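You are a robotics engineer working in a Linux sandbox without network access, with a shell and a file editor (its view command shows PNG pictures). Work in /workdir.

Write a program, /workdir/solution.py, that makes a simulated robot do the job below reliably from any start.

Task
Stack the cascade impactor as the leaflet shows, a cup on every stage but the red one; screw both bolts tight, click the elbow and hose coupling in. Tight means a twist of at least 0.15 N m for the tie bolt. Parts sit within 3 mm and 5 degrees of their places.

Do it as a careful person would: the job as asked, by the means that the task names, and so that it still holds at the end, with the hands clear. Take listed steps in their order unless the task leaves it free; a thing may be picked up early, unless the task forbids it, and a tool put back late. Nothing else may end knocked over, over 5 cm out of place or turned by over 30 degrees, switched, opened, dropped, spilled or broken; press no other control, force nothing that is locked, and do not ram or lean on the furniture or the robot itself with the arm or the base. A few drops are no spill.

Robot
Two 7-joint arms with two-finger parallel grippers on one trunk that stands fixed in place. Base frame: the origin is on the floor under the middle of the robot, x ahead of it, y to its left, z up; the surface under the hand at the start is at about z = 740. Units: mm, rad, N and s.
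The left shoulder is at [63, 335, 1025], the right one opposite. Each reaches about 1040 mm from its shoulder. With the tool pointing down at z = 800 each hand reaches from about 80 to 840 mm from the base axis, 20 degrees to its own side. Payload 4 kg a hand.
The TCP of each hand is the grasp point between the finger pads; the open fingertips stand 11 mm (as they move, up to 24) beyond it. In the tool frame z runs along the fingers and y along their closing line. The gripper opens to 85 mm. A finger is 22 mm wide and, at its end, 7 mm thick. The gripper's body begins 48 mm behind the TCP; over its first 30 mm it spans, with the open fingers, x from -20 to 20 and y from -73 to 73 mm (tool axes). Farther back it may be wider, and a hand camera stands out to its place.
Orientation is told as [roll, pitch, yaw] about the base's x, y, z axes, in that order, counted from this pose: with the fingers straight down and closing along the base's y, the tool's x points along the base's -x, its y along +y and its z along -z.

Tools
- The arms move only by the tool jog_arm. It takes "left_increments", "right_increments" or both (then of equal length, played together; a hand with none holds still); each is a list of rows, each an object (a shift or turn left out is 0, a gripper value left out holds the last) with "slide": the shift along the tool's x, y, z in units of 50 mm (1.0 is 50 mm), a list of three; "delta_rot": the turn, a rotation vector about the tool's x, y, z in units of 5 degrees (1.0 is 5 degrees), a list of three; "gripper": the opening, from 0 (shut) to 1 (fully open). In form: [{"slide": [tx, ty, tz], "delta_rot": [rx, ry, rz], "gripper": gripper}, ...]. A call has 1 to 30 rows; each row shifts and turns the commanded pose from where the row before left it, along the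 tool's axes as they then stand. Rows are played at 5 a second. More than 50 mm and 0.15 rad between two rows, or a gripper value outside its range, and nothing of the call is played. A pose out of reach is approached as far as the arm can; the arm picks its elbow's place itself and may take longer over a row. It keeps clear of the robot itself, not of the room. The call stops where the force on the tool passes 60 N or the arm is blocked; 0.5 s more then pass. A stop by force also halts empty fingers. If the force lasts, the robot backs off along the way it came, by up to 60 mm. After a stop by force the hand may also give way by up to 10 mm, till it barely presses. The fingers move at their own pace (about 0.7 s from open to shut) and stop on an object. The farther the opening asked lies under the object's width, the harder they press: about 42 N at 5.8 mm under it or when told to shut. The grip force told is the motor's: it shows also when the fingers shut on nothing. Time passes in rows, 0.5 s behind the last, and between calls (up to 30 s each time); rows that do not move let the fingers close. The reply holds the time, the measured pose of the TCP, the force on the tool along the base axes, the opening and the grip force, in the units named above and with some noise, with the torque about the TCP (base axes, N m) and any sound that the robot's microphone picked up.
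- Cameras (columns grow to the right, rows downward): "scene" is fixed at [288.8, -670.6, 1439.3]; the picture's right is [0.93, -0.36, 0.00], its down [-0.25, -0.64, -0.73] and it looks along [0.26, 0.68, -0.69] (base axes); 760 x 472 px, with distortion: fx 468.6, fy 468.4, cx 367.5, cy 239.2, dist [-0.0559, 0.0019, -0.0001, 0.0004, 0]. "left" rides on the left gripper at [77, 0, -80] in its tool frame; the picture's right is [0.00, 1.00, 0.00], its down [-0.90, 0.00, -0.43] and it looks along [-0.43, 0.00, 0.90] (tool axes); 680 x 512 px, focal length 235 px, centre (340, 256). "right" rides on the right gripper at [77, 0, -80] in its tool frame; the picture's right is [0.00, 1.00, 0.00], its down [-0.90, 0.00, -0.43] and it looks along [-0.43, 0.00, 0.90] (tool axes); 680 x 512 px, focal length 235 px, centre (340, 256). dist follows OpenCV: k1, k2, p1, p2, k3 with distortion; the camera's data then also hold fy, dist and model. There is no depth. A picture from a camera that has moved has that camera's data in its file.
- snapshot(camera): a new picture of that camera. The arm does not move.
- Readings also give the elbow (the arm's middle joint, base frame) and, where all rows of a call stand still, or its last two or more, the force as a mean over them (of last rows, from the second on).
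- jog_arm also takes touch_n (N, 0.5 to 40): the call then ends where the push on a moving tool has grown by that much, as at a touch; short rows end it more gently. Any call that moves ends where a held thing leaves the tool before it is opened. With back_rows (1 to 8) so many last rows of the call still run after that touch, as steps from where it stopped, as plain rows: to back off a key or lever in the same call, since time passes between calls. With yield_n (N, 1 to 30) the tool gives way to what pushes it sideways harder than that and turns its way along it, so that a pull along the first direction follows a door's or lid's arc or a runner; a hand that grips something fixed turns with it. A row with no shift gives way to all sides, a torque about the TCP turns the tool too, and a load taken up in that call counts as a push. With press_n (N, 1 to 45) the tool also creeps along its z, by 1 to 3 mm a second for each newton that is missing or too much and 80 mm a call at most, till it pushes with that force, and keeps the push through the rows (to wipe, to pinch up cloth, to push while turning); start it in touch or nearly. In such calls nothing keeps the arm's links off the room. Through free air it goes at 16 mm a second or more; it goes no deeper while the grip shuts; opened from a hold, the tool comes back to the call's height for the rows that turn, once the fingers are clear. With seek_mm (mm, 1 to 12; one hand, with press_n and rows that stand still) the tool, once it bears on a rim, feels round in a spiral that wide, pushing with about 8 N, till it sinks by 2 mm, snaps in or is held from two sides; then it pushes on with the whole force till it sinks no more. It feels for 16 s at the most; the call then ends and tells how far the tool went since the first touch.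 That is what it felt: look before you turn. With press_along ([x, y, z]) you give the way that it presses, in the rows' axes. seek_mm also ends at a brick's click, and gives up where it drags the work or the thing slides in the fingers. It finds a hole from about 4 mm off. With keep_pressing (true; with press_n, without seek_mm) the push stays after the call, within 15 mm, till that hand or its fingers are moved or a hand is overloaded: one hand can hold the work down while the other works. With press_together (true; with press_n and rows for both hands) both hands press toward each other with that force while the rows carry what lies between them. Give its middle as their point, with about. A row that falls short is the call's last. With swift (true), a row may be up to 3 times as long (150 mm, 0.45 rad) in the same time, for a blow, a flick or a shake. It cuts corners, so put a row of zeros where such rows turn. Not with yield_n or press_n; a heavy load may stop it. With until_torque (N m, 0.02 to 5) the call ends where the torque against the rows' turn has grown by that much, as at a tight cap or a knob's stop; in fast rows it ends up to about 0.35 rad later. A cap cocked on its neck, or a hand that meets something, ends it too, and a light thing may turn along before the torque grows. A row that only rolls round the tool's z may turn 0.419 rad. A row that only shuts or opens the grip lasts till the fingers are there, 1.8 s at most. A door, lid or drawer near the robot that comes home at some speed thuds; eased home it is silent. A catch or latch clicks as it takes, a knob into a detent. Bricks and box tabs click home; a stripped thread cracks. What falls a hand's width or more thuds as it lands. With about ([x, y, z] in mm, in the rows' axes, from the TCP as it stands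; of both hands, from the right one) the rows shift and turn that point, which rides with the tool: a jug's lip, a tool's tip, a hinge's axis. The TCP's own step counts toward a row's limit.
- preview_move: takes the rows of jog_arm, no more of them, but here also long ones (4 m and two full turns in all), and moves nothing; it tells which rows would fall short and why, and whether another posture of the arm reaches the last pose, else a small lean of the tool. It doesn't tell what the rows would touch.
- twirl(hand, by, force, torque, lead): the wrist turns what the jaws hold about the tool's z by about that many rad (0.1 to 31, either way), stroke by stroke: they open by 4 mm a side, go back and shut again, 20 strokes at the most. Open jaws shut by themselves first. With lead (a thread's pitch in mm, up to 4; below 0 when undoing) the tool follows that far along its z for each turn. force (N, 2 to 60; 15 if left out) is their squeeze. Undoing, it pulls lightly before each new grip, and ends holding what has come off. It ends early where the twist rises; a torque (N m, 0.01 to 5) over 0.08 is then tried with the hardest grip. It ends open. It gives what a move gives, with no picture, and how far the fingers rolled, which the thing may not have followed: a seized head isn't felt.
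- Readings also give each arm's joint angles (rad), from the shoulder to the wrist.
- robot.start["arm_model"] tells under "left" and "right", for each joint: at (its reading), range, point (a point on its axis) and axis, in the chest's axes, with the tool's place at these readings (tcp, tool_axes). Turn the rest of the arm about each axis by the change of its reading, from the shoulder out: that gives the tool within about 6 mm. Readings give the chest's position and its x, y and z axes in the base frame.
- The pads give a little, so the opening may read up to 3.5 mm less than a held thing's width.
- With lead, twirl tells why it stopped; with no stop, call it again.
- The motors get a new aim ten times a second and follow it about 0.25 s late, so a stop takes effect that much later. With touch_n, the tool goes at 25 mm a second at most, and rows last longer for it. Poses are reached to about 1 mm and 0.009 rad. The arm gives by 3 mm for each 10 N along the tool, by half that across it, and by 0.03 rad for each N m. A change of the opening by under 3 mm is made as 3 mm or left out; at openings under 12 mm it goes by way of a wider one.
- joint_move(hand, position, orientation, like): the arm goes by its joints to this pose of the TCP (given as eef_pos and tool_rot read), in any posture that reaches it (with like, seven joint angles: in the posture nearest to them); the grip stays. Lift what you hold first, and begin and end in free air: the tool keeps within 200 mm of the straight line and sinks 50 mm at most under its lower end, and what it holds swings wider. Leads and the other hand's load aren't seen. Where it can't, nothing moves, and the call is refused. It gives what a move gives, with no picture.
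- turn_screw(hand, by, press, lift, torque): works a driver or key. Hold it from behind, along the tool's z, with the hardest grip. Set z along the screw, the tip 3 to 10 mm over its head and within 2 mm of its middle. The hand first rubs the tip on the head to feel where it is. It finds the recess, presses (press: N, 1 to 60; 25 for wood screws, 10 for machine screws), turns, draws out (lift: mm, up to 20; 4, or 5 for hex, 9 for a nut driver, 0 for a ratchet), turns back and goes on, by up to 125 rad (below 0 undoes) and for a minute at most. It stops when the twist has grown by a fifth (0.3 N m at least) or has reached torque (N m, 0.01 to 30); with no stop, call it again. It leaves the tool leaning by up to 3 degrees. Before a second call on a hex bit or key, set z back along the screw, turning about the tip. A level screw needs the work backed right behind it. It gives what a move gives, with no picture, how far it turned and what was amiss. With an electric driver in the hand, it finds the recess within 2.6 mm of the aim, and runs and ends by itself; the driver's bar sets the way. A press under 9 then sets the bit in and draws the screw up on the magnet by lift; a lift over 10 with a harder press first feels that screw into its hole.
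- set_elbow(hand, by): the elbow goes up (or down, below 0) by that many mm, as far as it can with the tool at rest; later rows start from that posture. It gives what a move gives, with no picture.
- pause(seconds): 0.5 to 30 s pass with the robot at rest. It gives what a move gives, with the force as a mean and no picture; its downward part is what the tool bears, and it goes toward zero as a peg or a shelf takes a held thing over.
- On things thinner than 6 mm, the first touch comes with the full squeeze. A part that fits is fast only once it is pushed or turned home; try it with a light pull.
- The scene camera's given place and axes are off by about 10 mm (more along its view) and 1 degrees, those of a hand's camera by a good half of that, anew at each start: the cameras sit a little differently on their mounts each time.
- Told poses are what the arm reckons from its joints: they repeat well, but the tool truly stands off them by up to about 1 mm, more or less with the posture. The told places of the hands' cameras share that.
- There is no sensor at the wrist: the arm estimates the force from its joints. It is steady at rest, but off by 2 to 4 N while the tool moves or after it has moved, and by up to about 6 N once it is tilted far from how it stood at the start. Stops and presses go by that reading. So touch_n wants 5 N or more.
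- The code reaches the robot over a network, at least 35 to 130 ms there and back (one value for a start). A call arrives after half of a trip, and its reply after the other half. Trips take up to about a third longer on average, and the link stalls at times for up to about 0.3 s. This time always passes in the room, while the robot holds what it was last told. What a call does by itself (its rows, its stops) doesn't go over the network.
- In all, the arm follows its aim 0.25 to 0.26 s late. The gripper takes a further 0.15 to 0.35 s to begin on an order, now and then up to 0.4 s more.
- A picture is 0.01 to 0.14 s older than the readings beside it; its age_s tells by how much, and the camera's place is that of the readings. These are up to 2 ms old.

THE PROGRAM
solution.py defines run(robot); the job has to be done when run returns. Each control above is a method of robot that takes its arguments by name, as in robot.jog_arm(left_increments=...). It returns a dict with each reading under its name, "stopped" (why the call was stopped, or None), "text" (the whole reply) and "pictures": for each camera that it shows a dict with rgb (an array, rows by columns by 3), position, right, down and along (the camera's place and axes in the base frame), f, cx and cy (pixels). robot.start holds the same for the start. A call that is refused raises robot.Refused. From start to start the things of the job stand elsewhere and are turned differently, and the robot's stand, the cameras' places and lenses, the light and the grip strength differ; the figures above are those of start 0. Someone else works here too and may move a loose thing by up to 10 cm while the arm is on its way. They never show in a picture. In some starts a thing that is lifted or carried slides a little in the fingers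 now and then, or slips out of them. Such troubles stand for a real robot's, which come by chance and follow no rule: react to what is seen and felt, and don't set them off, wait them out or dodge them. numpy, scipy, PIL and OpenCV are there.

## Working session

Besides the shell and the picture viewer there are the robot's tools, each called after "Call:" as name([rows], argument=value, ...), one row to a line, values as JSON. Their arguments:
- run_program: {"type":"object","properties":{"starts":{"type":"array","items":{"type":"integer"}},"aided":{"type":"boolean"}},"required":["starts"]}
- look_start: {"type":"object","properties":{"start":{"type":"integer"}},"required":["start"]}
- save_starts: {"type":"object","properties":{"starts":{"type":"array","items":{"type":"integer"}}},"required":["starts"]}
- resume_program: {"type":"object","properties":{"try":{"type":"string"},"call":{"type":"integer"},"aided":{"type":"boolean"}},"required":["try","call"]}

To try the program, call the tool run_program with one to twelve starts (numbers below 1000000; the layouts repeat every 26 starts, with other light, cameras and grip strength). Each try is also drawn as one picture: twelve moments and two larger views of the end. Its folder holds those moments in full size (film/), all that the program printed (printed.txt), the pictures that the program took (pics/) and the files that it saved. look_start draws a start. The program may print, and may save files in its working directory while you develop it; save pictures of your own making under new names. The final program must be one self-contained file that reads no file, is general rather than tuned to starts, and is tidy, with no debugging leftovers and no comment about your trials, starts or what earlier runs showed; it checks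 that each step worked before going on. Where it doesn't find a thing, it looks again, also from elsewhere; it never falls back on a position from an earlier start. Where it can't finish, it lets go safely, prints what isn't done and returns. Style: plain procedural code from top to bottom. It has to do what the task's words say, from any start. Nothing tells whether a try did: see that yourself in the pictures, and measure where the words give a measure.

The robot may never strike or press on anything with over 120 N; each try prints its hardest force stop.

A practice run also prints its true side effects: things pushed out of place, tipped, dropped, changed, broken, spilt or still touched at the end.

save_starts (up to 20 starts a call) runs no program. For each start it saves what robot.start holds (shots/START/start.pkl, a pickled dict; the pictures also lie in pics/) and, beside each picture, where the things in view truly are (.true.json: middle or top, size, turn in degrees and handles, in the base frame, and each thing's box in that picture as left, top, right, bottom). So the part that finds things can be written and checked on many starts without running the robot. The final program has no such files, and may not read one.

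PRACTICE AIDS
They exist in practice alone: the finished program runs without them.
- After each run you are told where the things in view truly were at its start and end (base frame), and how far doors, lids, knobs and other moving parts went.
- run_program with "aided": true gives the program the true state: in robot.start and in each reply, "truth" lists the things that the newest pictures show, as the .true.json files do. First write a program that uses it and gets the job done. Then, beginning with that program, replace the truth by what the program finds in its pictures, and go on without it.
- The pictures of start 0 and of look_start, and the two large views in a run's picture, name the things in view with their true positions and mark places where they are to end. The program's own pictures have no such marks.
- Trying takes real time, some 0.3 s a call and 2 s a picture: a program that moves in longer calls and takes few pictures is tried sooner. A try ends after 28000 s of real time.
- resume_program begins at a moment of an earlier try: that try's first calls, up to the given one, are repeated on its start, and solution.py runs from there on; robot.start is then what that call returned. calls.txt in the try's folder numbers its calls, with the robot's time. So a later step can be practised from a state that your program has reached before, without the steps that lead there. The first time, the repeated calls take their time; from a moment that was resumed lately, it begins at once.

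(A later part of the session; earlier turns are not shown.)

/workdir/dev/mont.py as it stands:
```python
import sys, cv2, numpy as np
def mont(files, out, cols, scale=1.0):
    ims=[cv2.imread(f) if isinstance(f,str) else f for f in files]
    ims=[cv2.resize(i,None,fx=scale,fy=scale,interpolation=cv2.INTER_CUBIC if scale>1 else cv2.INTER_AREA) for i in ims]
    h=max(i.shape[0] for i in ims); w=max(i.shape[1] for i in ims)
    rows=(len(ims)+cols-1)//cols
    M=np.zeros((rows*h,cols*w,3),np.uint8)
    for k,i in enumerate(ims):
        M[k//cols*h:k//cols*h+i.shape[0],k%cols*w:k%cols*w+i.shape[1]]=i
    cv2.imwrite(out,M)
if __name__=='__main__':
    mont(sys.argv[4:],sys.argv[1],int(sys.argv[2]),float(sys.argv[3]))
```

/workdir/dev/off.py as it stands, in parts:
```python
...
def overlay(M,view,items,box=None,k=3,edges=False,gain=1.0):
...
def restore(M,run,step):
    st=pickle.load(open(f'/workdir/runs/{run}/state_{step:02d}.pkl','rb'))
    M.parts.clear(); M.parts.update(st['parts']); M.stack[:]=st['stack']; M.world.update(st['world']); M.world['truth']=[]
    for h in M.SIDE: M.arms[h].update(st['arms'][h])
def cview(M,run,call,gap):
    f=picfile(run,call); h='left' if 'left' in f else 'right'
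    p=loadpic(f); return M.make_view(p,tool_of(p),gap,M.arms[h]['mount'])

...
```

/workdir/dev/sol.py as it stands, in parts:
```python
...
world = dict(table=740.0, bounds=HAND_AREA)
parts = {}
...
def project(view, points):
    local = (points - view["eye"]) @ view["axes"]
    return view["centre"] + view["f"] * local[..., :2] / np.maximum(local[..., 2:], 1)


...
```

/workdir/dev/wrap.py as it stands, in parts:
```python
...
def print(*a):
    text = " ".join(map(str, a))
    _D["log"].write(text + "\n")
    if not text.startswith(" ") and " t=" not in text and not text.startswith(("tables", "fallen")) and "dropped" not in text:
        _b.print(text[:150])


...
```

```bash
cd /workdir; sed -n 1,330p dev/p1.py
```

```text
"""Assemble the cascade impactor: stages and cups, inlet cone, tie bolts, elbow and hose coupling.

Lengths are in mm and places in the base frame. A pose is a pair (position, rotation matrix).
Parts are found by fitting their outlines to the edges in the pictures of the hand cameras.
"""
import cv2
import numpy as np
from scipy.optimize import least_squares, linear_sum_assignment
from scipy.spatial import cKDTree
from scipy.spatial.transform import Rotation

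# The robot.
UP = np.array([0.0, 0.0, 1.0])
SIDE = {"left": 1, "right": -1}
SHOULDERS = {hand: np.array([60.0, 335.0 * side, 1025.0]) for hand, side in SIDE.items()}
RESTS = {hand: np.array([380.0, 290.0 * side, 1040.0, 0.0, 0.0]) for hand, side in SIDE.items()}
REST_JOINTS = [0.12, 0.05, 0.0, 1.82, 0.0, 1.26, -0.12]
UPPER_ARM, FOREARM, WRIST_TO_TCP, FULL_REACH = 421.0, 314.0, 309.5, 724.0
FORWARD, BACKWARD = np.radians([50, -40])
HOVER, RELEASE = 24.0, 11.0

# Where parts are looked for, where the hands may go, and where the left hand looks from (the right one opposite).
WORK_AREA = np.array([[380.0, -640.0], [940.0, 640.0]])
HAND_AREA = np.array([[400.0, -510.0], [870.0, 510.0]])
LOOKOUTS = np.array([(480, 300), (630, 300), (630, 90), (480, 90)])
OTHER_LOOKOUTS = np.array([(560, 400), (690, 200), (560, 10), (430, 200)])
CLOSE_LOOKOUTS = np.array([(-110, -55), (-25, -55), (-25, 55), (-110, 55)])

# The impactor. A seat is the height of a part's origin above that of the part it goes onto.
STAGES = ["black", "purple", "blue", "green", "yellow", "orange", "red"]
CUPS = [f"cup {number}" for number in range(1, 7)]
PUSH_FITS = ["elbow", "coupling"]
HUES = {"purple": 268, "blue": 220, "green": 145, "yellow": 50, "orange": 24, "red": 0}
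STAGE_PITCH = 19.0
CUP_SEAT = 20.0
ELBOW_SEAT = 45.5
BOLT_SEAT, BOLT_HOME, THREAD_PITCH = 28.0, 22.0, 1.0
COUPLING_SEAT = -11.0
BASE_SEAT = 30.0
POST_Y, POST_TOP = 46.0, 30.0
SOCKET = np.array([-37.0, -63.8, 28.0])
KNOB_TOP = 186.0
RACK_TOP = 45.0
RACK_PLACES = {"bolt 1": (0, 5), "bolt 2": (60, 5), "coupling": (115, 35), "elbow": (170, 33)}


def ear(sign):
    """The top outline of one slotted ear of the cone."""
    corners = [(27, 11.5), (59, 11.5), (59, 4), (42.5, 4), (42.5, -4), (59, -4), (59, -11.5), (27, -11.5)]
    return [(across, sign * out, 26) for out, across in corners]


def rectangle(x0, x1, y0, y1, z):
    return [(x0, y0, z), (x1, y0, z), (x1, y1, z), (x0, y1, z), (x0, y0, z)]


def arch(x):
    """The upper half of the elbow's blue mouth, x in front of its axis."""
    return [(x, 13.4 * np.cos(angle), 56 + 13.4 * np.sin(angle)) for angle in np.linspace(0.3, np.pi - 0.3, 7)]


# Each shape stands on its origin. rings: (x, y, radius, z); lines: chains of points;
# rods: solid cylinders (x, y, radius, bottom, top); bores: (radius, floor) on the axis.
SHAPES = {
    "stage": dict(rings=[(0, 0, 28, 18.3), (0, 0, 20.1, 25), (0, 0, 22.9, 24.2), (0, 0, 28, 0.6), (0, 0, 19.4, 19.6)],
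                  rods=[(0, 0, 28, 0.6, 18.3), (0, 0, 22.9, 18.3, 24.6)], bores=[(19.9, 19.4)]),
    "filled stage": dict(rings=[(0, 0, 28, 18.3), (0, 0, 22.9, 24.2), (0, 0, 28, 0.6)],
                         rods=[(0, 0, 28, 0.6, 18.3), (0, 0, 22.9, 18.3, 24.6)], humps=[(0, 0, 19, 24, 32.5)]),
    "cup": dict(rings=[(0, 0, 19, 13), (0, 0, 17.4, 13), (0, 0, 18.8, 0.6), (0, 0, 17.3, 2)],
                rods=[(0, 0, 19, 0.6, 13)], bores=[(17.4, 1.8)]),
    "overturned stage": dict(rings=[(0, 0, 28, 24.4), (0, 0, 23.3, 25), (0, 0, 28, 6.7), (0, 0, 23.3, 9)],
                             rods=[(0, 0, 28, 6.7, 24.4), (0, 0, 22.9, 0.4, 6.7)], bores=[(23.2, 8.8)]),
    "overturned cup": dict(rings=[(0, 0, 18.8, 12.6), (0, 0, 19, 0)], rods=[(0, 0, 19, 0, 12.4)]),
    "cup floor": dict(rings=[(0, 0, 17.3, 2)], humps=[(0, 0, 19, 0.6, 13)], bores=[(17.4, 1.8)]),
    "cone": dict(rings=[(0, 0, 14, 58), (0, 0, 9.2, 58), (0, 0, 28, 26), (0, 0, 28, 0.6)], lines=[ear(1), ear(-1)],
                 rods=[(0, 0, 28, 0.6, 26), (0, 0, 14, 45, 58)], humps=[(0, 0, 21, 26, 35), (0, 0, 14, 35, 45)]),
    "base": dict(rings=[(0, 0, 22.3, 35.5), (0, 0, 28, BASE_SEAT)]
                 + [(0, s * POST_Y, r, POST_TOP) for s in (1, -1) for r in (10, 6.2)]
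                 + [(*SOCKET[:2], r, SOCKET[2]) for r in (9, 4.3)],
                 lines=[rectangle(-52, 52, -80, 80, 13)],
                 rods=[(0, 0, 28, 13, BASE_SEAT)],
                 humps=[(0, 0, 22.8, 30, 35.3), (0, POST_Y, 10, 13, POST_TOP), (0, -POST_Y, 10, 13, POST_TOP)]),
    "bolt": dict(rings=[(0, 0, 11.4, KNOB_TOP), (0, 0, 12, KNOB_TOP - 13), (0, 0, 3, 0.3)],
                 rods=[(0, 0, 3, 0, KNOB_TOP - 16), (0, 0, 11.6, KNOB_TOP - 13, KNOB_TOP)]),
    "knob": dict(rings=[(0, 0, 12, KNOB_TOP), (0, 0, 12, KNOB_TOP - 12)], rods=[(0, 0, 12, KNOB_TOP - 12, KNOB_TOP)]),
    "coupling": dict(rings=[(0, 0, 8.7, 24.4), (0, 0, 3.6, 39.1), (0, 0, 8.7, 10), (0, 0, 3.2, 0.6)],
                     rods=[(0, 0, 8.7, 10, 24.4), (0, 0, 4.5, 24.4, 37.4), (0, 0, 3.8, 0, 10)]),
    "sunk coupling": dict(rings=[(0, 0, 8.7, 24.4), (0, 0, 3.6, 39.1), (0, 0, 8.7, 10)],
                          rods=[(0, 0, 8.7, 10, 24.4), (0, 0, 4.5, 24.4, 37.4)]),
    "socket": dict(rings=[(0, 0, 9, 0), (0, 0, 4.3, 0), (0, 0, 9, -15)], rods=[(0, 0, 9, -15, 0)]),
    "elbow": dict(rings=[(0, 0, 16, 16), (0, 0, 16, 12)],
                  lines=[rectangle(-13.7, 13.7, -13.7, 13.7, 69.8), arch(27), arch(42)]
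                  + [[(x0, y, 56), (x1, y, 56)] for x0, x1, r in ((15, 27, 11), (27, 42, 13.4)) for y in (r, -r)],
                  humps=[(0, 0, 14.5, 42, 69), (0, 0, 11, 16, 42), (0, 0, 16, 12, 16), (28, 0, 11, 45, 62)]),
    "rack": dict(lines=[rectangle(-25, 195, -35, 35, RACK_TOP)]),
}

# Bulk to keep clear of, as upright prisms: (x, y, half length, half width, rounding, bottom, top).
BODIES = {
    "stage": [(0, 0, 0, 0, 28, 0, 25)],
    "cup": [(0, 0, 0, 0, 19, 0, 13)],
    "cone": [(0, 0, 0, 0, 28, 0, 28), (0, 0, 0, 0, 21, 28, 37), (0, 0, 0, 0, 14, 37, 58), (0, 0, 11.5, 59, 0, 17, 26)],
    "socket": [(0, 0, 0, 0, 9, -15, 0)],
    "base": [(0, 0, 52, 80, 0, 0, 13), (0, 0, 0, 0, 28, 13, 35),
             (0, POST_Y, 0, 0, 10, 13, POST_TOP), (0, -POST_Y, 0, 0, 10, 13, POST_TOP)],
    "bolt": [(0, 0, 0, 0, 3, 0, KNOB_TOP - 16), (0, 0, 0, 0, 12, KNOB_TOP - 16, KNOB_TOP)],
    "coupling": [(0, 0, 0, 0, 8.3, 0, 40)],
    "elbow": [(0, 0, 0, 0, 17, 0, 70), (28, 0, 14, 14, 0, 40, 72)],
    "rack": [(85, 0, 110, 35, 0, 0, RACK_TOP)],
}

# How each kind is held. width: between the pads; opening: on the way in; low: the fingers' lowest corner above
# the part's origin; lift: what frees it; rise: to look at it; entry: how deep it goes into its place;
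# looks: in how many turns about its axis it looks alike; turns and tilts: the hand's choices, in degrees.
ROUND = dict(looks=24, turns=[0])
GRIPS = {
    "stage": dict(ROUND, width=56, opening=76, low=4, lift=30, rise=55, entry=6, tilts=range(0, 41, 5)),
    "cup": dict(ROUND, width=38, opening=58, low=5.2, lift=30, rise=55, entry=5.5, tilts=range(0, 41, 5)),
    "bolt": dict(ROUND, width=24, opening=44, low=176, lift=52, rise=30, entry=2, tilts=range(0, 31, 5)),
    "coupling": dict(ROUND, width=9, opening=30, low=26, lift=25, rise=45, entry=11, tilts=range(-25, -14, 5)),
    "cone": dict(width=28, opening=50, low=45, lift=30, rise=55, entry=6, tilts=range(0, 41, 5),
                 looks=2, turns=range(0, 180, 10)),
    "elbow": dict(width=28, opening=50, low=47, lift=28, rise=45, entry=12.5, tilts=range(0, 36, 5),
                  looks=1, turns=[180]),
}

# How far the closing fingers may turn a part, in degrees: about the hand's heading, across it, and about the vertical.
PLAY = {"bolt": (4, 0, 0), "cone": (0, 0, 12)}

# Headings, from the base's own, in which the camera sees past the stack to a post or the socket.
CLEAR_VIEW = {"bolt": 0.0, "coupling": -np.pi / 2}

# What is known: of each arm, of the table, the pose of each part, and which parts are in place, handled or astray.
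arms = {hand: dict(mount=np.zeros(7), held=None) for hand in SIDE}
world = dict(table=740.0, bounds=HAND_AREA)
parts = {}
stack = []
handled = set()
astray = set()


def spin(vector):
    return Rotation.from_rotvec(vector).as_matrix()


def unit(vectors):
    return vectors / np.maximum(np.linalg.norm(vectors, axis=-1, keepdims=True), 1e-9)


def fingertip(gap):
    """How far the fingertips stand beyond the TCP at this opening."""
    return np.sqrt(57.5 ** 2 - (gap / 2 - 5.5) ** 2) - 33


# ---------------------------------------------------------------- pictures

def find_edges(rgb):
    """Edge points to a fraction of a pixel, with their normals and a weight from 0 to 1."""
    smooth = cv2.GaussianBlur(rgb.astype(np.float32), (0, 0), 0.7)
    gx, gy = cv2.Scharr(smooth, -1, 1, 0), cv2.Scharr(smooth, -1, 0, 1)
    xx, xy, yy = (gx * gx).sum(2), (gx * gy).sum(2), (gy * gy).sum(2)
    angle = 0.5 * np.arctan2(2 * xy, xx - yy)
    strength = np.sqrt(xx + yy + np.hypot(xx - yy, 2 * xy))
    strength /= max(np.percentile(strength, 40), 30)
    nu, nv = np.cos(angle), np.sin(angle)
    v, u = np.indices(strength.shape, dtype=np.float32)
    ahead = cv2.remap(strength, u + nu, v + nv, cv2.INTER_CUBIC)
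    behind = cv2.remap(strength, u - nu, v - nv, cv2.INTER_CUBIC)
    peak = (strength > np.maximum(ahead, behind)) & (strength > 2.5)
    ahead, behind, strength = ahead[peak], behind[peak], strength[peak]
    normals = np.c_[nu[peak], nv[peak]].astype(float)
    shift = 0.5 * (behind - ahead) / (behind + ahead - 2 * strength)
    return np.c_[u[peak], v[peak]] + shift[:, None] * normals, normals, strength ** 2 / (strength ** 2 + 16)


def edge_keys(pixels, normals):
    """Search keys that lie close together for edges of like place and direction."""
    nu, nv = normals[..., 0], normals[..., 1]
    return np.concatenate([pixels, 3 * np.stack([nu * nu - nv * nv, 2 * nu * nv], -1)], -1)


def place_camera(view, mount):
    """The view with its camera set right by a mount: a shift and a turn in the tool's axes, and a zoom."""
    tool = view["tool"][1]
    return dict(view, eye=view["told_eye"] + tool @ mount[:3], axes=spin(tool @ mount[3:6]) @ view["told_axes"],
                f=view["told_f"] * (1 + mount[6]))


def project(view, points):
    local = (points - view["eye"]) @ view["axes"]
    return view["centre"] + view["f"] * local[..., :2] / np.maximum(local[..., 2:], 1)


def onto_plane(view, pixels, height):
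    rays = np.c_[(pixels - view["centre"]) / view["f"], np.ones(len(pixels))] @ view["axes"].T
    return view["eye"] + rays * ((height - view["eye"][2]) / np.minimum(rays[:, 2:], -1e-3))


def open_area(view):
    """A mask of the pixels that the hand itself does not cover."""
    mask = np.ones(view["rgb"].shape[:2], np.uint8)
    half, tip = view["gap"] / 2, fingertip(view["gap"])
    blocks = [(11, half, half + 7, tip - 38, tip), (11, half + 6, half + 17, tip - 45, tip - 15),
              (17, half + 3, half + 32, tip - 60, tip - 38), (19, 22, 75, -60, tip - 55), (19, 0, 75, -60, -48)]
    for x, y0, y1, z0, z1 in blocks:
        for sign in (1, -1):
            corners = np.array([(a, sign * b, c) for a in (x, -x) for b in (y0, y1) for c in (z0, z1)])
            pixels = project(view, view["tool"][0] + corners @ view["tool"][1].T)
            cv2.fillConvexPoly(mask, cv2.convexHull(np.round(pixels).astype(np.int32)), 0)
    mask[:3] = mask[-3:] = mask[:, :3] = mask[:, -3:] = 0
    return mask


def make_view(picture, tool, gap, mount):
    left, _, right = np.linalg.svd(np.array([picture["right"], picture["down"], picture["along"]], float).T)
    rgb = np.asarray(picture["rgb"])
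    pixels, normals, weights = find_edges(rgb)
    view = dict(rgb=rgb, told_f=picture["f"], centre=np.array([picture["cx"], picture["cy"]]) - 0.5,
                told_eye=np.array(picture["position"], float), told_axes=left @ right, tool=tool, gap=gap,
                pixels=pixels, normals=normals, weights=weights, tree=cKDTree(edge_keys(pixels, normals)))
    view = place_camera(view, mount)
    return dict(view, open=open_area(view))


def sample(image, pixels):
    u, v = np.round(pixels).astype(int).T
    return image[np.clip(v, 0, image.shape[0] - 1), np.clip(u, 0, image.shape[1] - 1)]


def slanting(view):
    """Whether the camera looks so flatly that it cannot well tell farther from lower."""
    return view["axes"][2, 2] > -0.8


# ---------------------------------------------------------------- outlines

def circle(radius, height, count=24):
    angles = np.linspace(0, 2 * np.pi, count, endpoint=False)
    return np.c_[radius * np.cos(angles), radius * np.sin(angles), np.full(count, height)]


def outline(shape, eye, spacing=2.0):
    """Points and directions of the edges that show from eye, all in the shape's own axes."""
    points, tangents = [], []
    for x, y, radius, z in shape.get("rings", []):
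        ring = circle(radius, 0, int(2 * np.pi * radius / spacing) + 6)
        points.append(ring + (x, y, z))
        tangents.append(np.cross(UP, ring) / radius)
    chains = list(shape.get("lines", []))
    for x, y, radius, bottom, top in shape.get("rods", []):
        away = eye[:2] - (x, y)
        if np.linalg.norm(away) > 1.2 * radius:
            for sign in (1, -1):
                angle = np.arctan2(away[1], away[0]) + sign * np.arccos(radius / np.linalg.norm(away))
                chains.append([(x + radius * np.cos(angle), y + radius * np.sin(angle), z) for z in (bottom, top)])
    for chain in chains:
        for start, end in zip(np.array(chain[:-1], float), np.array(chain[1:], float)):
            seen_length = np.linalg.norm(np.cross(end - start, unit(eye - (start + end) / 2)))
            count = int(seen_length / spacing) + 1
            along = (np.arange(count)[:, None] + 0.5) / count
            points.append(start + along * (end - start))
            tangents.append(np.tile(unit(end - start), (len(along), 1)))
    points, tangents = np.concatenate(points), np.concatenate(tangents)
    probes = points[:, None] + unit(eye - points)[:, None] * np.geomspace(0.8, 200, 28)[:, None]
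    solid = np.zeros(probes.shape[:2], bool)
    for x, y, radius, bottom, top in shape.get("rods", []) + shape.get("humps", []):
        solid |= (np.hypot(probes[..., 0] - x, probes[..., 1] - y) < radius - 0.15) \
            & (probes[..., 2] > bottom) & (probes[..., 2] < top)
    for radius, floor in shape.get("bores", []):
        solid &= (np.hypot(probes[..., 0], probes[..., 1]) > radius + 0.15) | (probes[..., 2] < floor)
    seen = ~solid.any(1)
    return points[seen], tangents[seen]


def shown_outline(view, shape, pose):
    """The outline in the base frame, less what the hand covers, and the share of it that is left."""
    position, rotation = pose
    points, tangents = outline(shape, (view["eye"] - position) @ rotation)
    points, tangents = position + points @ rotation.T, tangents @ rotation.T
    shown = sample(view["open"], project(view, points)).astype(bool) | shape.get("uncovered", False)
    return points[shown], tangents[shown], shown.sum() / max(len(shown), 1)


def match_edges(view, points, tangents, slack):
    """For outline points: how far off the nearest like edge lies (px), the match's weight, and the normal."""
    pixels = project(view, points)
    along = unit(project(view, points + 0.1 * tangents) - pixels)
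    normals = np.stack([along[..., 1], -along[..., 0]], -1)
    distance, index = view["tree"].query(edge_keys(pixels, normals), distance_upper_bound=2.0 + 2 * slack)
    index = np.minimum(index, len(view["pixels"]) - 1)
    offset = ((view["pixels"][index] - pixels) * normals).sum(-1)
    rest = np.minimum(distance, 50) ** 2 - offset ** 2
    weight = view["weights"][index] * np.exp(-0.5 * (offset / slack) ** 2 - np.maximum(rest, 0) / 6)
    return offset, weight * np.isfinite(distance), normals


def best_shift(views, shape, pose, shifts):
    """The one of these shifts under which the outline meets the most edges."""
    score = np.zeros(len(shifts))
    for view in views:
        points, tangents, _ = shown_outline(view, shape, pose)
        every = len(points) // 90 + 1
        if len(points):
            score += match_edges(view, points[::every] + shifts[:, None], tangents[::every], 1.0)[1].sum(1) * every
    return pose[0] + shifts[score.argmax()], pose[1]


def grid(step, x, y, z=0):
    axes = [np.arange(-int(reach / step), int(reach / step) + 1) * step for reach in (x, y, z)]
    return np.stack(np.meshgrid(*axes), -1).reshape(-1, 3).astype(float)


def support(view, shape, pose):
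    """The share of the outline that lies on edges, or None where too little of it is in view."""
    points, tangents, share = shown_outline(view, shape, pose)
    return match_edges(view, points, tangents, 0.7)[1].mean() if share > 0.55 else None


def evidence(view, shape, pose):
    """Counts the outline's points for the pose where they lie on edges and against it where they do not."""
    return match_edges(view, *shown_outline(view, shape, pose)[:2], 0.7)[1] - 0.25


def turned(pose, turn, pivot):
    return pivot + spin(turn) @ (pose[0] - pivot), spin(turn) @ pose[1]


def fit(views, shape, pose, freedom, frame=np.eye(3), pivot=(0, 0, 0), slacks=(1.5, 1.0, 0.6)):
    """Draw the pose onto the edges.
```

```bash
cd /workdir; sed -n 330,580p dev/p1.py; sed -n 255,305p dev/p3.py
```

```text
    freedom: its likely error, as three shifts and three turns in frame's axes about a pivot in the shape.
    """
    position, rotation = pose
    scale = np.kron(np.eye(2), frame) * np.asarray(freedom, float)
    moved = np.zeros(6)
    for slack in slacks:
        outlines = [shown_outline(view, shape, (position, rotation))[:2] for view in views]
        outlines = [((points - position) @ rotation, tangents @ rotation) for points, tangents in outlines]
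        for _ in range(4):
            matrix, vector = np.eye(6), -moved
            for view, (points, tangents) in zip(views, outlines):
                arm = points @ rotation.T
                offset, weight, normals = match_edges(view, position + arm, tangents @ rotation.T, slack)
                local = (position + arm - view["eye"]) @ view["axes"]
                depth = np.maximum(local[:, 2:], 1)
                pull = np.c_[normals, -(normals * local[:, :2]).sum(1) / depth[:, 0]] * view["f"] / depth
                pull = pull @ view["axes"].T
                rows = np.c_[pull, np.cross(arm - rotation @ pivot, pull)] @ scale
                matrix = matrix + rows.T @ (rows * weight[:, None])
                vector = vector + rows.T @ (offset * weight)
            step = np.linalg.solve(matrix, vector)
            moved += step
            position, rotation = turned((position, rotation), scale[3:] @ step, position + rotation @ pivot)
            position = position + scale[:3] @ step
    return position, rotation


def edges_on_plane(views, height, area):
    """The edges within an area, laid onto a level plane: places, directions, the length each stands for, and eyes."""
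    edges = []
    for view in views:
        spots = onto_plane(view, view["pixels"], height)
        steps = onto_plane(view, view["pixels"] + view["normals"][:, ::-1] * (1, -1), height) - spots
        weights = view["weights"] * np.minimum(np.linalg.norm(steps, axis=1), 2.5)
        keep = sample(view["open"], view["pixels"]) & ((spots[:, :2] > area[0]) & (spots[:, :2] < area[1])).all(1)
        edges.append([each[keep > 0] for each in (spots, unit(steps), weights, np.tile(view["eye"], (len(spots), 1)))])
    return [np.concatenate(each) for each in zip(*edges)]


def tally(spots, weights, area):
    """The weights summed in cells of 2 mm."""
    size = ((area[1] - area[0]) / 2).astype(int) + 1
    cells = np.round((spots[:, :2] - area[0]) / 2).astype(int)
    inside = ((cells >= 0) & (cells < size)).all(1)
    sums = np.bincount(cells[inside] @ (size[1], 1), weights[inside], size.prod())
    return sums.reshape(size).astype(np.float32)


def ring_votes(edges, shape, axis, levels, area):
    """For each level, a map of the edges' votes for the origin of a shape whose first two rings have this axis."""
    spots, directions, weights, eyes = edges
    rays, maps = (spots - eyes) / (spots - eyes)[:, 2:], []
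    inward = np.cross(axis, unit(np.cross(axis, np.cross(rays, directions))))
    sources = [eyes + sign * radius * inward - z * axis for _, _, radius, z in shape["rings"][:2] for sign in (1, -1)]
    for level in levels:
        votes = sum(tally(source + rays * (level - source[:, 2:]), weights, area) for source in sources)
        maps.append(cv2.GaussianBlur(votes, (0, 0), 1.0) - cv2.GaussianBlur(votes, (0, 0), 4.0))
    return np.array(maps)


def ring_peaks(views, shape, level, count):
    """The likeliest places of a round shape that stands upright on a level."""
    edges = edges_on_plane(views, level + shape["rings"][0][3], WORK_AREA + [[-30], [30]])
    votes = ring_votes(edges, shape, UP, [level], WORK_AREA)[0]
    cells = np.argwhere((votes == cv2.dilate(votes, np.ones((7, 7)))) & (votes > 0))
    cells = cells[np.argsort(-votes[tuple(cells.T)])[:count]]
    return [np.r_[WORK_AREA[0] + 2 * cell, level] for cell in cells]


# ---------------------------------------------------------------- camera mounts

SLIDE = (5, 5, 0, 0, 0, 0)
DOUBT_TABLE, DOUBT_ZOOM = (0.0001, 30.0), (0.05, 0.01)


def finger_shape(gap):
    """The edges of the two finger pads that face the camera, in the tool's axes."""
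    tip, lines = fingertip(gap), []
    for sign in (1, -1):
        pad, inner, outer = (sign * (gap / 2 + out) for out in (0.1, 1.55, 6.7))
        corners = [(inner, 3.3), (outer, 3.3), (outer, 37.3), (inner, 37.3), (inner, 3.3)]
        lines.append([(11, y, tip - back) for y, back in corners])
        lines += [[(9, pad, tip - 0.4), (-9, pad, tip - 0.4)], [(-11, pad, tip - 5), (-11, pad, tip - 37)]]
    return dict(lines=lines, uncovered=True)


def remounted(views, mount):
    views = [place_camera(view, mount) for view in views]
    return [dict(view, open=open_area(view)) for view in views]


def finger_edges(view):
    """Points on the fingers, the pixels where they are seen, and the weighted normals of those edges."""
    shape = finger_shape(view["gap"])
    pose = fit([view], shape, view["tool"], (3, 3, 3, 0, 0, 0))
    points, tangents, _ = shown_outline(view, shape, pose)
    offset, weight, normals = match_edges(view, points, tangents, 0.6)
    pixels = project(view, points) + offset[:, None] * normals
    return points - pose[0] + view["tool"][0], pixels, normals * 0.25 * np.sqrt(weight)[:, None]


def landmarks(views, table):
    """The stages and cups in these views as marks (x, y, height), and their sightings (view, mark, column, row)."""
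    marks, sightings = [], []
    for number, view in enumerate(views):
        taken = []
        for shape, height in ((SHAPES["stage"], 20), (SHAPES["cup"], 11)):
            for spot in ring_peaks([view], shape, table, 9):
                pose = fit([view], shape, (spot, np.eye(3)), SLIDE)
                if (support(view, shape, pose) or 0) < 0.42 or any(np.linalg.norm(pose[0] - t) < 35 for t in taken):
                    continue
                taken.append(pose[0])
                mark = np.r_[pose[0][:2], height]
                index = next((i for i, known in enumerate(marks) if np.linalg.norm(known - mark) < 8), len(marks))
                if index == len(marks):
                    marks.append(mark)
                sightings.append((number, index, *project(view, pose[0] + height * UP)))
    return np.reshape(marks, (-1, 3)), np.reshape(sightings, (-1, 4))


def mount_misfit(guess, doubts, views, fingers, marks, sightings):
    """The errors left by a guess at the mount, the table's height and the places of the marks."""
    mount, table, spots = guess[:7], guess[7], guess[8:].reshape(-1, 2)
    places = np.c_[spots, marks[:, 2] + table]
    errors = [mount[:3] / 50, mount[3:6] / 0.08, np.array([mount[6], table - world["table"]]) / doubts]
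    for number, (view, (points, pixels, normals)) in enumerate(zip(views, fingers)):
        view, seen = place_camera(view, mount), sightings[sightings[:, 0] == number]
        errors.append((project(view, places[seen[:, 1].astype(int)]) - seen[:, 2:]).ravel())
        errors.append(((project(view, points) - pixels) * normals).sum(1))
    return np.concatenate(errors)


def rough_mount(views):
    """The shift of the camera under which the fingers show best where they should."""
    axes = views[0]["tool"][1]
    shifts = grid(1.5, 13, 13, 16)
    score = np.zeros(len(shifts))
    for view in views:
        points, tangents, _ = shown_outline(view, finger_shape(view["gap"]), view["tool"])
        score += match_edges(view, points[::4] - (shifts @ axes.T)[:, None], tangents[::4], 1.5)[1].sum(1)
    return np.r_[shifts[score.argmax()], 0, 0, 0, 0]


def calibrate(views, mount, doubts):
    """Refine how a camera sits on its hand, from the fingers and from round parts seen in several views.

    doubts: how far its zoom and the table's height may be off. Returns the mount and that height.
    """
    table = world["table"]
    for _ in range(2):
        views = remounted(views, mount)
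        fingers, (marks, sightings) = [finger_edges(view) for view in views], landmarks(views, table)
        guess = np.r_[mount, table, marks[:, :2].ravel()]
        for scale in (2.0, 0.3):
            guess = least_squares(mount_misfit, guess, loss="cauchy", f_scale=scale, x_scale="jac",
                                  args=(doubts, views, fingers, marks, sightings)).x
        mount, table = guess[:7], guess[7]
    return mount, table


# ---------------------------------------------------------------- finding the parts

def yawed(angle):
    return spin(angle * UP)


def yaw_of(rotation):
    return np.arctan2(rotation[1, 0], rotation[0, 0])


def rate(views, shape, pose):
    """The support of a pose in the views that show it best."""
    supports = sorted((s for s in (support(view, shape, pose) for view in views) if s is not None), reverse=True)
    return np.mean(supports[:max(2, (len(supports) + 1) // 2)]) if supports else 0.0


def best_yaw(views, shape, position, angles):
    return position, yawed(max(angles, key=lambda angle: rate(views, shape, (position, yawed(angle)))))


def candidates(views, kind, level, count):
    """Fitted poses of a shape standing on a level, each with its rating, the best first."""
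    shape, found = SHAPES[kind], []
    for spot in ring_peaks(views, shape, level, count):
        pose, top = (spot, np.eye(3)), spot + shape["rings"][0][3] * UP
        near = [view for view in views if sample(view["open"], project(view, top[None]))[0]]
        near = sorted(near, key=lambda view: np.linalg.norm(view["eye"] - spot))[:4]
        if "lines" in shape:
            pose = best_yaw(near[:2], shape, spot, np.radians(np.arange(0, 360 if kind == "base" else 180, 4)))
        pose = fit(near, shape, pose, (5, 5, 0, 0, 0, 0.1 if "lines" in shape else 0))
        found.append((rate(near, shape, pose), pose))
    found.sort(key=lambda item: -item[0])
    return [(rating, pose) for rank, (rating, pose) in enumerate(found)
            if all(np.linalg.norm(pose[0] - better[0]) > 30 for _, better in found[:rank])]


def rack_pose(rack, name):
    """Where a part stands in the rack."""
    along, height = RACK_PLACES[name]
    return rack[0] + rack[1] @ (along, 0, height), rack[1] @ yawed(-np.pi / 2)


def find_rack(views):
    """The rack's pose, from the two long edges of its top and from the parts that stand in it."""
    spots, directions, weights, _ = edges_on_plane(views, world["table"] + RACK_TOP, WORK_AREA)
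    middle, area = np.r_[WORK_AREA.mean(0), world["table"]], np.array([[-700.0, -700.0], [700.0, 700.0]])
    spots, peaks = spots - middle, []
    for angle in np.radians(np.arange(0, 180, 1.5)):
        axes = yawed(angle)
        lengthwise, crosswise = np.abs(directions @ axes[:, 1]) < 0.12, np.abs(directions @ axes[:, 0]) < 0.12
        sides = cv2.boxFilter(tally(spots[lengthwise] @ axes, weights[lengthwise], area), -1, (2, 110), normalize=False)
        ends = cv2.boxFilter(tally(spots[crosswise] @ axes, weights[crosswise], area), -1, (35, 3), normalize=False)
        votes = np.minimum(np.roll(sides, 17, 1), np.roll(sides, -18, 1))
        votes += (np.roll(ends, 55, 0) + np.roll(ends, -55, 0)) / 2
        cell = np.array(np.unravel_index(votes.argmax(), votes.shape))
        peaks.append((votes.max(), middle + axes @ np.r_[area[0] + 2 * cell, 0], angle))
    found = []
    for _, centre, angle in sorted(peaks, key=lambda peak: -peak[0])[:8]:
        for axes in (yawed(angle), yawed(angle + np.pi)):
            rack = fit(views, SHAPES["rack"], (centre - 85 * axes[:, 0], axes), (5, 5, 0, 0, 0, 0.05))
            ratings = [rate(views, SHAPES[kind_of(name)], rack_pose(rack, name)) for name in RACK_PLACES
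                       if name not in stack]
            found.append((rate(views, SHAPES["rack"], rack) + np.mean(ratings), rack))
    return max(found, key=lambda item: item[0])


def kind_of(name):
    return "stage" if name in STAGES else name.split()[0]


def height_of(kind):
    return BODIES[kind][-1][-1]


def colour_misfit(views, pose, name):
    """How unlike the named stage the most vivid pixels at this place are, in degrees of hue. Glare is left out."""
    points = pose[0] + np.concatenate([circle(28, 12), circle(25.5, 19), circle(21.5, 25), circle(12, 20)]) @ pose[1].T
    colours = []
    for view in views:
        pixels = project(view, points)
        colours.append(sample(view["rgb"], pixels)[sample(view["open"], pixels).astype(bool)])
    colours = np.concatenate(colours).astype(np.float32)
    colours = colours[colours.max(1) <= max(245, np.percentile(colours.max(1), 25))]
    chroma = np.ptp(colours, axis=1)
    vividness = np.median(chroma)
    if name == "black":
        return max(vividness - 18, 0) * 1.5
    hue = cv2.cvtColor(colours[chroma >= vividness].mean(0)[None, None], cv2.COLOR_RGB2HSV)[0, 0, 0]
    return abs((hue - HUES[name] + 180) % 360 - 180) + max(40 - vividness, 0) * 1.5
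    return hand


def line_up(robot, hand, name):
    """Hold a part beside its place and look at both. Returns the stance that puts it there."""
    arm, kind = arms[hand], kind_of(name)
    for _ in range(4):
        stance = best_put(hand, name, arm["load"], place_for(name))[1]
        print(f"  put cost {best_put(hand, name, arm['load'], place_for(name))[0]:.1f} at {stance[:3].round()} {np.degrees(stance[3:]).round()}")  # DBG
        travel(robot, hand, standoff(kind, stance[None])[0])
        view = look(robot, hand)
        sight_load(view, hand)
        if not (sight(view, "cone") and sight(view, "base", least=4) if kind == "bolt" else sight(view, footing(name))):
            raise RuntimeError(f"the place for {name} is not where it was")
        if "cone" in stack and askew(parts["cone"], parts["base"]):
            raise RuntimeError("the cone's ears are not over the posts")
        better = nearest(holding_stances(kind, arm["load"], place_for(name)), stance)
        if np.linalg.norm(better[:3] - stance[:3]) < 8 and np.abs(better[3:] - stance[3:]).max() < 0.06:
            return better
    raise RuntimeError(f"{name} does not keep still in the fingers")


def slot_way(stance, load, goal):
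    """The poses that bring a hanging bolt round the end of the cone's ear and sideways into its slot."""
    centre, axes = parts["cone"]
    tip, rotation = compose(pose_of(stance), load)
    shank = tip + (centre[2] + 22 - HOVER - tip[2]) * rotation[:, 2]
    outward = axes[:, 1] * np.sign(axes[:, 1] @ (goal[0] - centre))
    front = -parts["base"][1][:, 0]
    spots = [centre + out * outward + ahead * front for out, ahead in ((76, 25), (76, 0), (66, 0), (POST_Y, 0))]
    return [pose_of(stance + np.r_[(spot - shank)[:2], HOVER, 0, 0]) for spot in spots]


def tap(robot, hand, stance, offset):
    """How far above its stance the coupling comes to bear when it is set down with this offset."""
    height = lower(robot, hand, stance + np.r_[offset, 0, 0], GRIPS["coupling"]["entry"], -4)
    arms[hand]["aim"] = arms[hand]["pose"]
    return height


def find_mouth(robot, hand, stance):
    """Tap the coupling's tip on the socket's rim and then round the mouth. Returns whether it sank in.

    The taps spread mostly along the camera's line of sight, where the picture tells least.
    """
    rim = tap(robot, hand, stance, -5.5 * parts["base"][1][:, 0])
    offsets = sorted(grid(1.7, 5.2, 1.8), key=lambda offset: np.hypot(offset[0], 1.8 * offset[1]))
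    return any(tap(robot, hand, stance, yawed(stance[3]) @ offset) < rim - 0.9 for offset in offsets)


def click_in(robot, hand):
```

```bash
cd /workdir; cat dev/off.py; cat dev/build.sh; cat dev/wrap.py; grep -n -A25 "^coupling" runs/041_start226/log.txt | head -70
```

```text
import sys,glob,json,pickle,time,os; sys.path.insert(0,'/workdir/dev')
from lib import loadpic, rpy2R
from mont import mont
import numpy as np, cv2
np.set_printoptions(suppress=True,legacy='1.25',linewidth=200)
TRUTH=pickle.load(open('/workdir/dev/truth.pkl','rb'))
def tool_of(p):
    a=np.radians(25.47); B=np.array([[0,1,0],[-np.cos(a),0,-np.sin(a)],[-np.sin(a),0,np.cos(a)]]).T
    u,_,vt=np.linalg.svd(np.array([p['right'],p['down'],p['along']]).T); R=u@vt@B.T
    return np.array(p['position'])-R@[77,0,-80],R
def survey_views(M,s,h):
    fs=[f for f in sorted(glob.glob(f'/workdir/runs/016_start{s}/pics/*_{h}.png')) if '000_' not in f]; V=[]
    for k,f in enumerate(fs):
        r=json.load(open(f'/workdir/runs/016_start{s}/read_{h}_{k}.json'))
        p=loadpic(f); V.append(M.make_view(p,tool_of(p),r[h+'_finger_gap'],np.zeros(7)))
    return V
def overlay(M,view,items,box=None,k=3,edges=False,gain=1.0):
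    if box is None:
        px=np.concatenate([M.project(view,M.shown_outline(view,dict(s,uncovered=True),p)[0]) for s,p in items]); c=(px.min(0)+px.max(0))/2; r=max(np.ptp(px,axis=0))/2+8
        box=(c[0]-r,c[1]-r,c[0]+r,c[1]+r); k=k*75/r if k<20 else k/(2*r)
    A=np.array([[k,0,-k*box[0]],[0,k,-k*box[1]]],float)
    im=cv2.warpAffine(np.clip(view['rgb'][:,:,::-1]*gain,0,255).astype(np.uint8),A,(int(k*(box[2]-box[0])),int(k*(box[3]-box[1]))),flags=cv2.INTER_CUBIC)
    dot=lambda p,c,r=1.2: cv2.circle(im,tuple(np.round((k*(p-box[:2]))*8).astype(int)),int(8*r),c,-1,cv2.LINE_AA,3)
    if edges:
        for p,w in zip(view['pixels'],view['weights']):
            if box[0]<p[0]<box[2] and box[1]<p[1]<box[3]: dot(p,(0,int(255*w),int(255*w)),0.7)
    for s,p in items:
        P,T,_=M.shown_outline(view,s,p)
        if len(P)==0: continue
        o,w,n=M.match_edges(view,P,T,0.7)
        for q,ww in zip(M.project(view,P),w): dot(q,(0,255,0) if ww>0.4 else (0,0,255))
    return im
MOUNT0={'left':np.r_[1.8,1.2,-4.,np.radians([0.08,-0.31,0.35])],'right':np.r_[-5,-6.4,-0.3,np.radians([-0.23,0.24,0.38])]}
def view0(M,run,n,h,gap):
    p=loadpic(f'/workdir/runs/{run}_start0/pics/{n:03d}_{h}.png'); return M.make_view(p,tool_of(p),gap,MOUNT0[h])
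def orthov(M,v,pose,x0,x1,y0,y1,z,res=0.25,gain=1.0,plane='xy'):
    xs=np.arange(x0,x1,res); ys=np.arange(y1,y0,-res); X,Y=np.meshgrid(xs,ys); Z=np.full_like(X,z)
    P=np.stack({'xy':[X,Y,Z],'xz':[X,Z,Y],'yz':[Z,X,Y]}[plane],-1)
    uv=M.project(v,pose[0]+P@pose[1].T).astype(np.float32)
    im=cv2.remap(np.clip(v['rgb'][:,:,::-1]*gain,0,255).astype(np.uint8),uv[...,0],uv[...,1],cv2.INTER_CUBIC)
    for x in range(int(np.ceil(x0/10))*10,int(x1),10):
        u=int((x-x0)/res); cv2.line(im,(u,0),(u,8),(0,255,255)); x%20 or cv2.putText(im,str(x),(u-8,20),0,0.35,(0,255,255))
    for y in range(int(np.ceil(y0/10))*10,int(y1),10):
        u=int((y1-y)/res); cv2.line(im,(0,u),(8,u),(0,255,255)); cv2.putText(im,str(y),(10,u+4),0,0.35,(0,255,255))
    return im
def load_survey(M,s):
    V,table=pickle.load(open(f'/tmp/sv{s}.pkl','rb')); M.world['table']=table
    for v in V: v['tree']=M.cKDTree(M.edge_keys(v['pixels'],v['normals']))
    return V
def run_mounts(M,run):
    f=f'/tmp/mount_{run}.pkl'
    if not os.path.exists(f):
        out={}
        for h in ('left','right'):
            fs=[x for x in sorted(glob.glob(f'/workdir/runs/{run}/pics/*_{h}.png')) if '000_' not in x][:4]
            V=[]
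            for x,g in zip(fs,(85.2,36,85.2,36)):
                p=loadpic(x); V.append(M.make_view(p,tool_of(p),g,np.zeros(7)))
            out[h],out[h+'t']=M.calibrate(V)
        pickle.dump(out,open(f,'wb'))
    return pickle.load(open(f,'rb'))
def rview(M,run,n,gap):
    f=glob.glob(f'/workdir/runs/{run}/pics/{n:03d}_*.png')[0]; h='left' if 'left' in f else 'right'
    p=loadpic(f); return M.make_view(p,tool_of(p),gap,run_mounts(M,run)[h])
import re
def picfile(run,call):
    calls=[int(m) for m in re.findall(r'\[(\d+)\] pic',open(f'/workdir/runs/{run}/log.txt').read())]
    fs=[f for f in sorted(glob.glob(f'/workdir/runs/{run}/pics/*.png')) if '/000_' not in f]
    return fs[calls.index(call)]
def restore(M,run,step):
    st=pickle.load(open(f'/workdir/runs/{run}/state_{step:02d}.pkl','rb'))
    M.parts.clear(); M.parts.update(st['parts']); M.stack[:]=st['stack']; M.world.update(st['world']); M.world['truth']=[]
    for h in M.SIDE: M.arms[h].update(st['arms'][h])
def cview(M,run,call,gap):
    f=picfile(run,call); h='left' if 'left' in f else 'right'
    p=loadpic(f); return M.make_view(p,tool_of(p),gap,M.arms[h]['mount'])

def uview(M,run,call,gap):
    calls=[int(l.split()[0]) for l in open(f'/workdir/runs/{run}/calls.txt') if 'snapshot' in l]
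    fs=[f for f in sorted(glob.glob(f'/workdir/runs/{run}/pics/*.png')) if '/000_' not in f]
    f=fs[calls.index(call)]; h='left' if 'left' in f else 'right'
    p=loadpic(f); return M.make_view(p,tool_of(p),gap,run_mounts(M,run)[h])
#!/bin/bash
# build.sh: dev build (log.txt, states) | build.sh clean | build.sh resume RUN STEP
cd /workdir
cat dev/p1.py dev/p2.py dev/p3.py > dev/sol.py
if [ "$1" = clean ]; then grep -v '# DBG$' dev/sol.py > solution.py
else cat dev/sol.py dev/wrap.py > solution.py; fi
if [ "$1" = resume ]; then python - "$2" "$3" <<'PY'
import sys,base64,pickle
raw=open(f'runs/{sys.argv[1]}/state_{int(sys.argv[2]):02d}.pkl','rb').read()
s=open('solution.py').read().replace('RESUME = None','RESUME = _p.loads(_64.b64decode("%s"))'%base64.b64encode(raw).decode())
open('solution.py','w').write(s); print('resume at call',pickle.loads(raw)['calls'])
PY
fi
python -m py_compile solution.py; wc -l solution.py


# ---- development wrapper
import builtins as _b, pickle as _p, base64 as _64, time as _t, traceback as _tb
RESUME = None
ONLY = None
_run, _install, _tighten, _ready, _next_cup = run, install, tighten, get_ready, next_cup
_D = dict(calls=0, step=0, log=None)


def print(*a):
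    text = " ".join(map(str, a))
    _D["log"].write(text + "\n")
    if not text.startswith(" ") and " t=" not in text and not text.startswith(("tables", "fallen")) and "dropped" not in text:
        _b.print(text[:150])


class _Proxy:
    def __init__(self, robot):
        self.r, self.start, self.Refused = robot, robot.start, robot.Refused

    def __getattr__(self, name):
        def call(**k):
            _D["calls"] += 1
            reply = getattr(self.r, name)(**k)
            heard = [l for l in reply["text"].split("\n") if "heard" in l]
            if name == "snapshot": print(f"    [{_D['calls']}] pic {k['camera']} gap {reply[k['camera'] + '_finger_gap'] if k['camera'] != 'scene' and k['camera'] + '_finger_gap' in reply else ''}")
            if heard or reply["stopped"]: print(f"    [{_D['calls']}] {name} {(reply['stopped'] or '')[:160]} {heard or ''}")
            if name == "jog_arm" and max(reply["left_elbow"][1], -reply["right_elbow"][1]) > 490: print("    elbow out", reply["left_elbow"], reply["right_elbow"])
            return reply
        return call


def _step(f):
    def g(robot, name):
        _D["step"] += 1
        if RESUME and _D["step"] < RESUME["step"]:
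            return
        if ONLY and name not in ONLY:
            if f is _install:
                parts[f"{kind_of(name)} ghost {name}"] = parts[name]
                parts[name] = place_for(name); stack.append(name)
            return
        state = dict(arms=arms, world={k: v for k, v in world.items() if k not in ("reply", "truth", "found")}, parts=parts, stack=stack, astray=astray, step=_D["step"], calls=_D["calls"])
        _p.dump(state, open(f"state_{_D['step']:02d}.pkl", "wb"))
        print(f" == step {_D['step']} {name} call {_D['calls']} real {_t.time() - _D['t0']:.0f} cpu {_t.process_time():.0f}")
        f(robot, name)
    return g


install, tighten = _step(_install), _step(_tighten)


def next_cup():
    return "cup" if RESUME and _D["step"] + 1 < RESUME["step"] else _next_cup()


def get_ready(robot):
    if not RESUME:
        return _ready(robot)
    for hand in arms:
        arms[hand].update(RESUME["arms"][hand])
    astray.update(RESUME.get("astray", [RESUME["name"]] if "name" in RESUME else []))
    world.update(RESUME["world"]); parts.update(RESUME["parts"]); stack.extend(RESUME["stack"]); _D["calls"] = RESUME["calls"]
    world["reply"] = robot.start


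def run(robot):
    np.set_printoptions(suppress=True, legacy="1.25", linewidth=200)
    _D.update(log=open("log.txt", "w", buffering=1), t0=_t.time())
    try:
        _run(_Proxy(robot))
    except Exception:
        print(_tb.format_exc()); _b.print(_tb.format_exc()[-700:])
    _b.print("clock", world["reply"]["clock"], "real", round(_t.time() - _D["t0"]), "cpu", round(_t.process_time()))
458:coupling t=1029.9 right cost 10.3 at [ 748. -338.  828.] [110. -25.]
459-    [325] pic right gap 
460-    sight coupling r=0.71 moved [-0.2  0.3  0. ] yaw -0.0 
461-      err [-0.8 -0.3 -1.3] [ 2.  2. -2.] 
462-      err [-1.2  0.2  0.7] [ 2.  2. -2.] 
463-    end [-1.2  0.2  0.7] [ 2.1 -1.5 -0.4]
464-    gap 7.9 q [ 0.14  1.05 -0.09  0.92  0.56  1.15  1.5 ]
465-      err [-1.3 -0.2  0.8] [ 2.  2. -2.] 
466-  put cost 6.3 at [ 663. -140.  811.] [-90. -25.]
467-    [330] jog_arm stopped in row 23 (right hand): the held thing left the tool; the commanded pose is now the measured one 
468-    lost at [-144.   77.   23.] 2.4
469:coupling slipped out of the fingers; trying again
470-      err [ 0.4  0.  -0.2] [ 1. -2. -1.] 
471:coupling t=1053.6 right cost 10.3 at [ 748. -338.  828.] [110. -25.]
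472-    [334] pic right gap 
473-    sight coupling r=0.07 moved [-2.3 -3.2  0. ] yaw -0.0 
474-    [335] pic right gap 
475-    rack 0.76 [0.02]
476-    [337] pic right gap 
477-    [339] pic right gap 
478-    [341] pic right gap 
479-    [343] pic right gap 
480-    rack 0.77 [0.04]
481-    parked right [ 0.17  0.05  0.05  1.83 -0.    1.26 -0.12] [ 0.4 -0.3  0.1]
482-    [347] pic left gap 
483-    [349] pic left gap 
484-    [351] pic left gap 
485-    [353] pic left gap 
486-    rack 0.77 [0.04]
487-    parked left [ 0.28  0.05  0.18  1.83 -0.01  1.26 -0.1 ] [0.3 0.1 0.2]
488-    [357] pic right gap 
489-    [359] pic right gap 
490-    [361] pic right gap 
491-    [363] pic right gap 
492-    rack 0.72 [0.06]
493-    parked right [ 0.13  0.05  0.01  1.83 -0.    1.26 -0.12] [-0.1  0.7 -0.4]
494-    [367] pic left gap 
495-    [369] pic left gap 
496-    [371] pic left gap 
```

View /workdir/runs/041_start226/film.png

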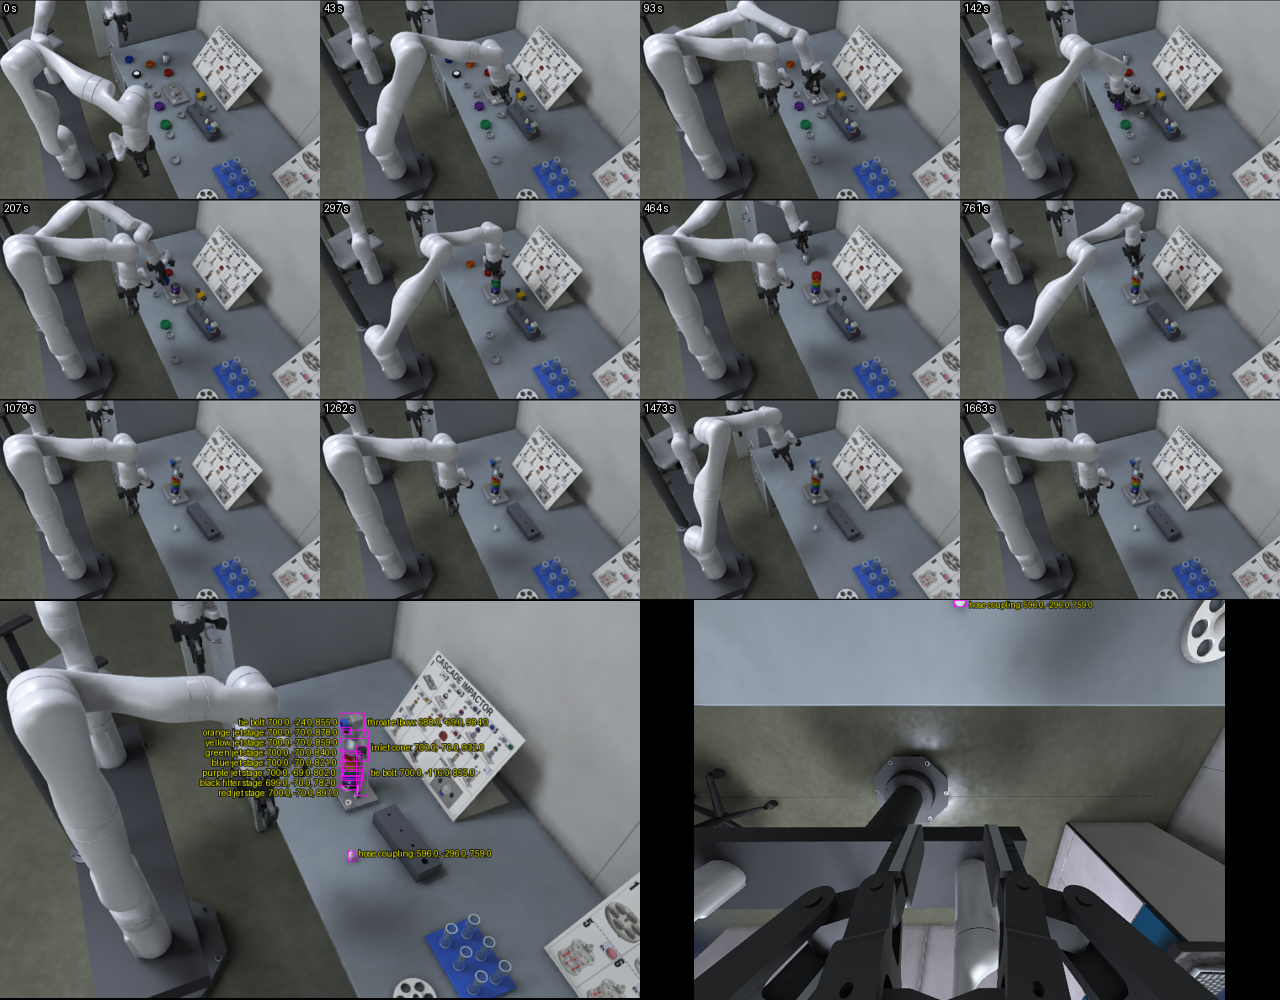

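```bash
cd /workdir; dev/build.sh >/dev/null; cat > /tmp/v226.py <<'EOF'
import sys; sys.path.insert(0,'/workdir/dev')
from off import *
import sol as M
restore(M,'041_start226',20)
print(M.world['table'], M.parts['coupling'][0], M.parts['rack'][0], M.parts['socket'][0])
ims=[]
for c,g in ((335,30),(337,85),(339,36),(341,85),(343,36),(357,85),(359,36),(361,85),(363,36)):
    v=cview(M,'041_start226',c,g)
    pose=(np.array([596,-296,M.world['table']]),np.eye(3))
    px=M.project(v,pose[0]+[0,0,20]); print(c,px.round())
    if 0<px[0]<680 and 0<px[1]<512:
        ims.append(overlay(M,v,[],box=np.r_[px-30,px+30],k=5))
cv2.imwrite('/tmp/o.png',np.vstack([np.hstack((ims+[0*ims[0]]*8)[i:i+4]) for i in (0,4)]))
EOF
python /tmp/v226.py
```

```text
740.2320352226317 [ 750.26699739 -344.0327645   775.23203522] [ 740.47652532 -229.45027606  740.23203522] [ 663.06586618 -133.50576539  768.23203522]
335 [ -0. -33.]
337 [255. 223.]
339 [405. 316.]
341 [555. 222.]
343 [416. 114.]
357 [332. 156.]
359 [333. 275.]
361 [488. 275.]
363 [502. 158.]
```

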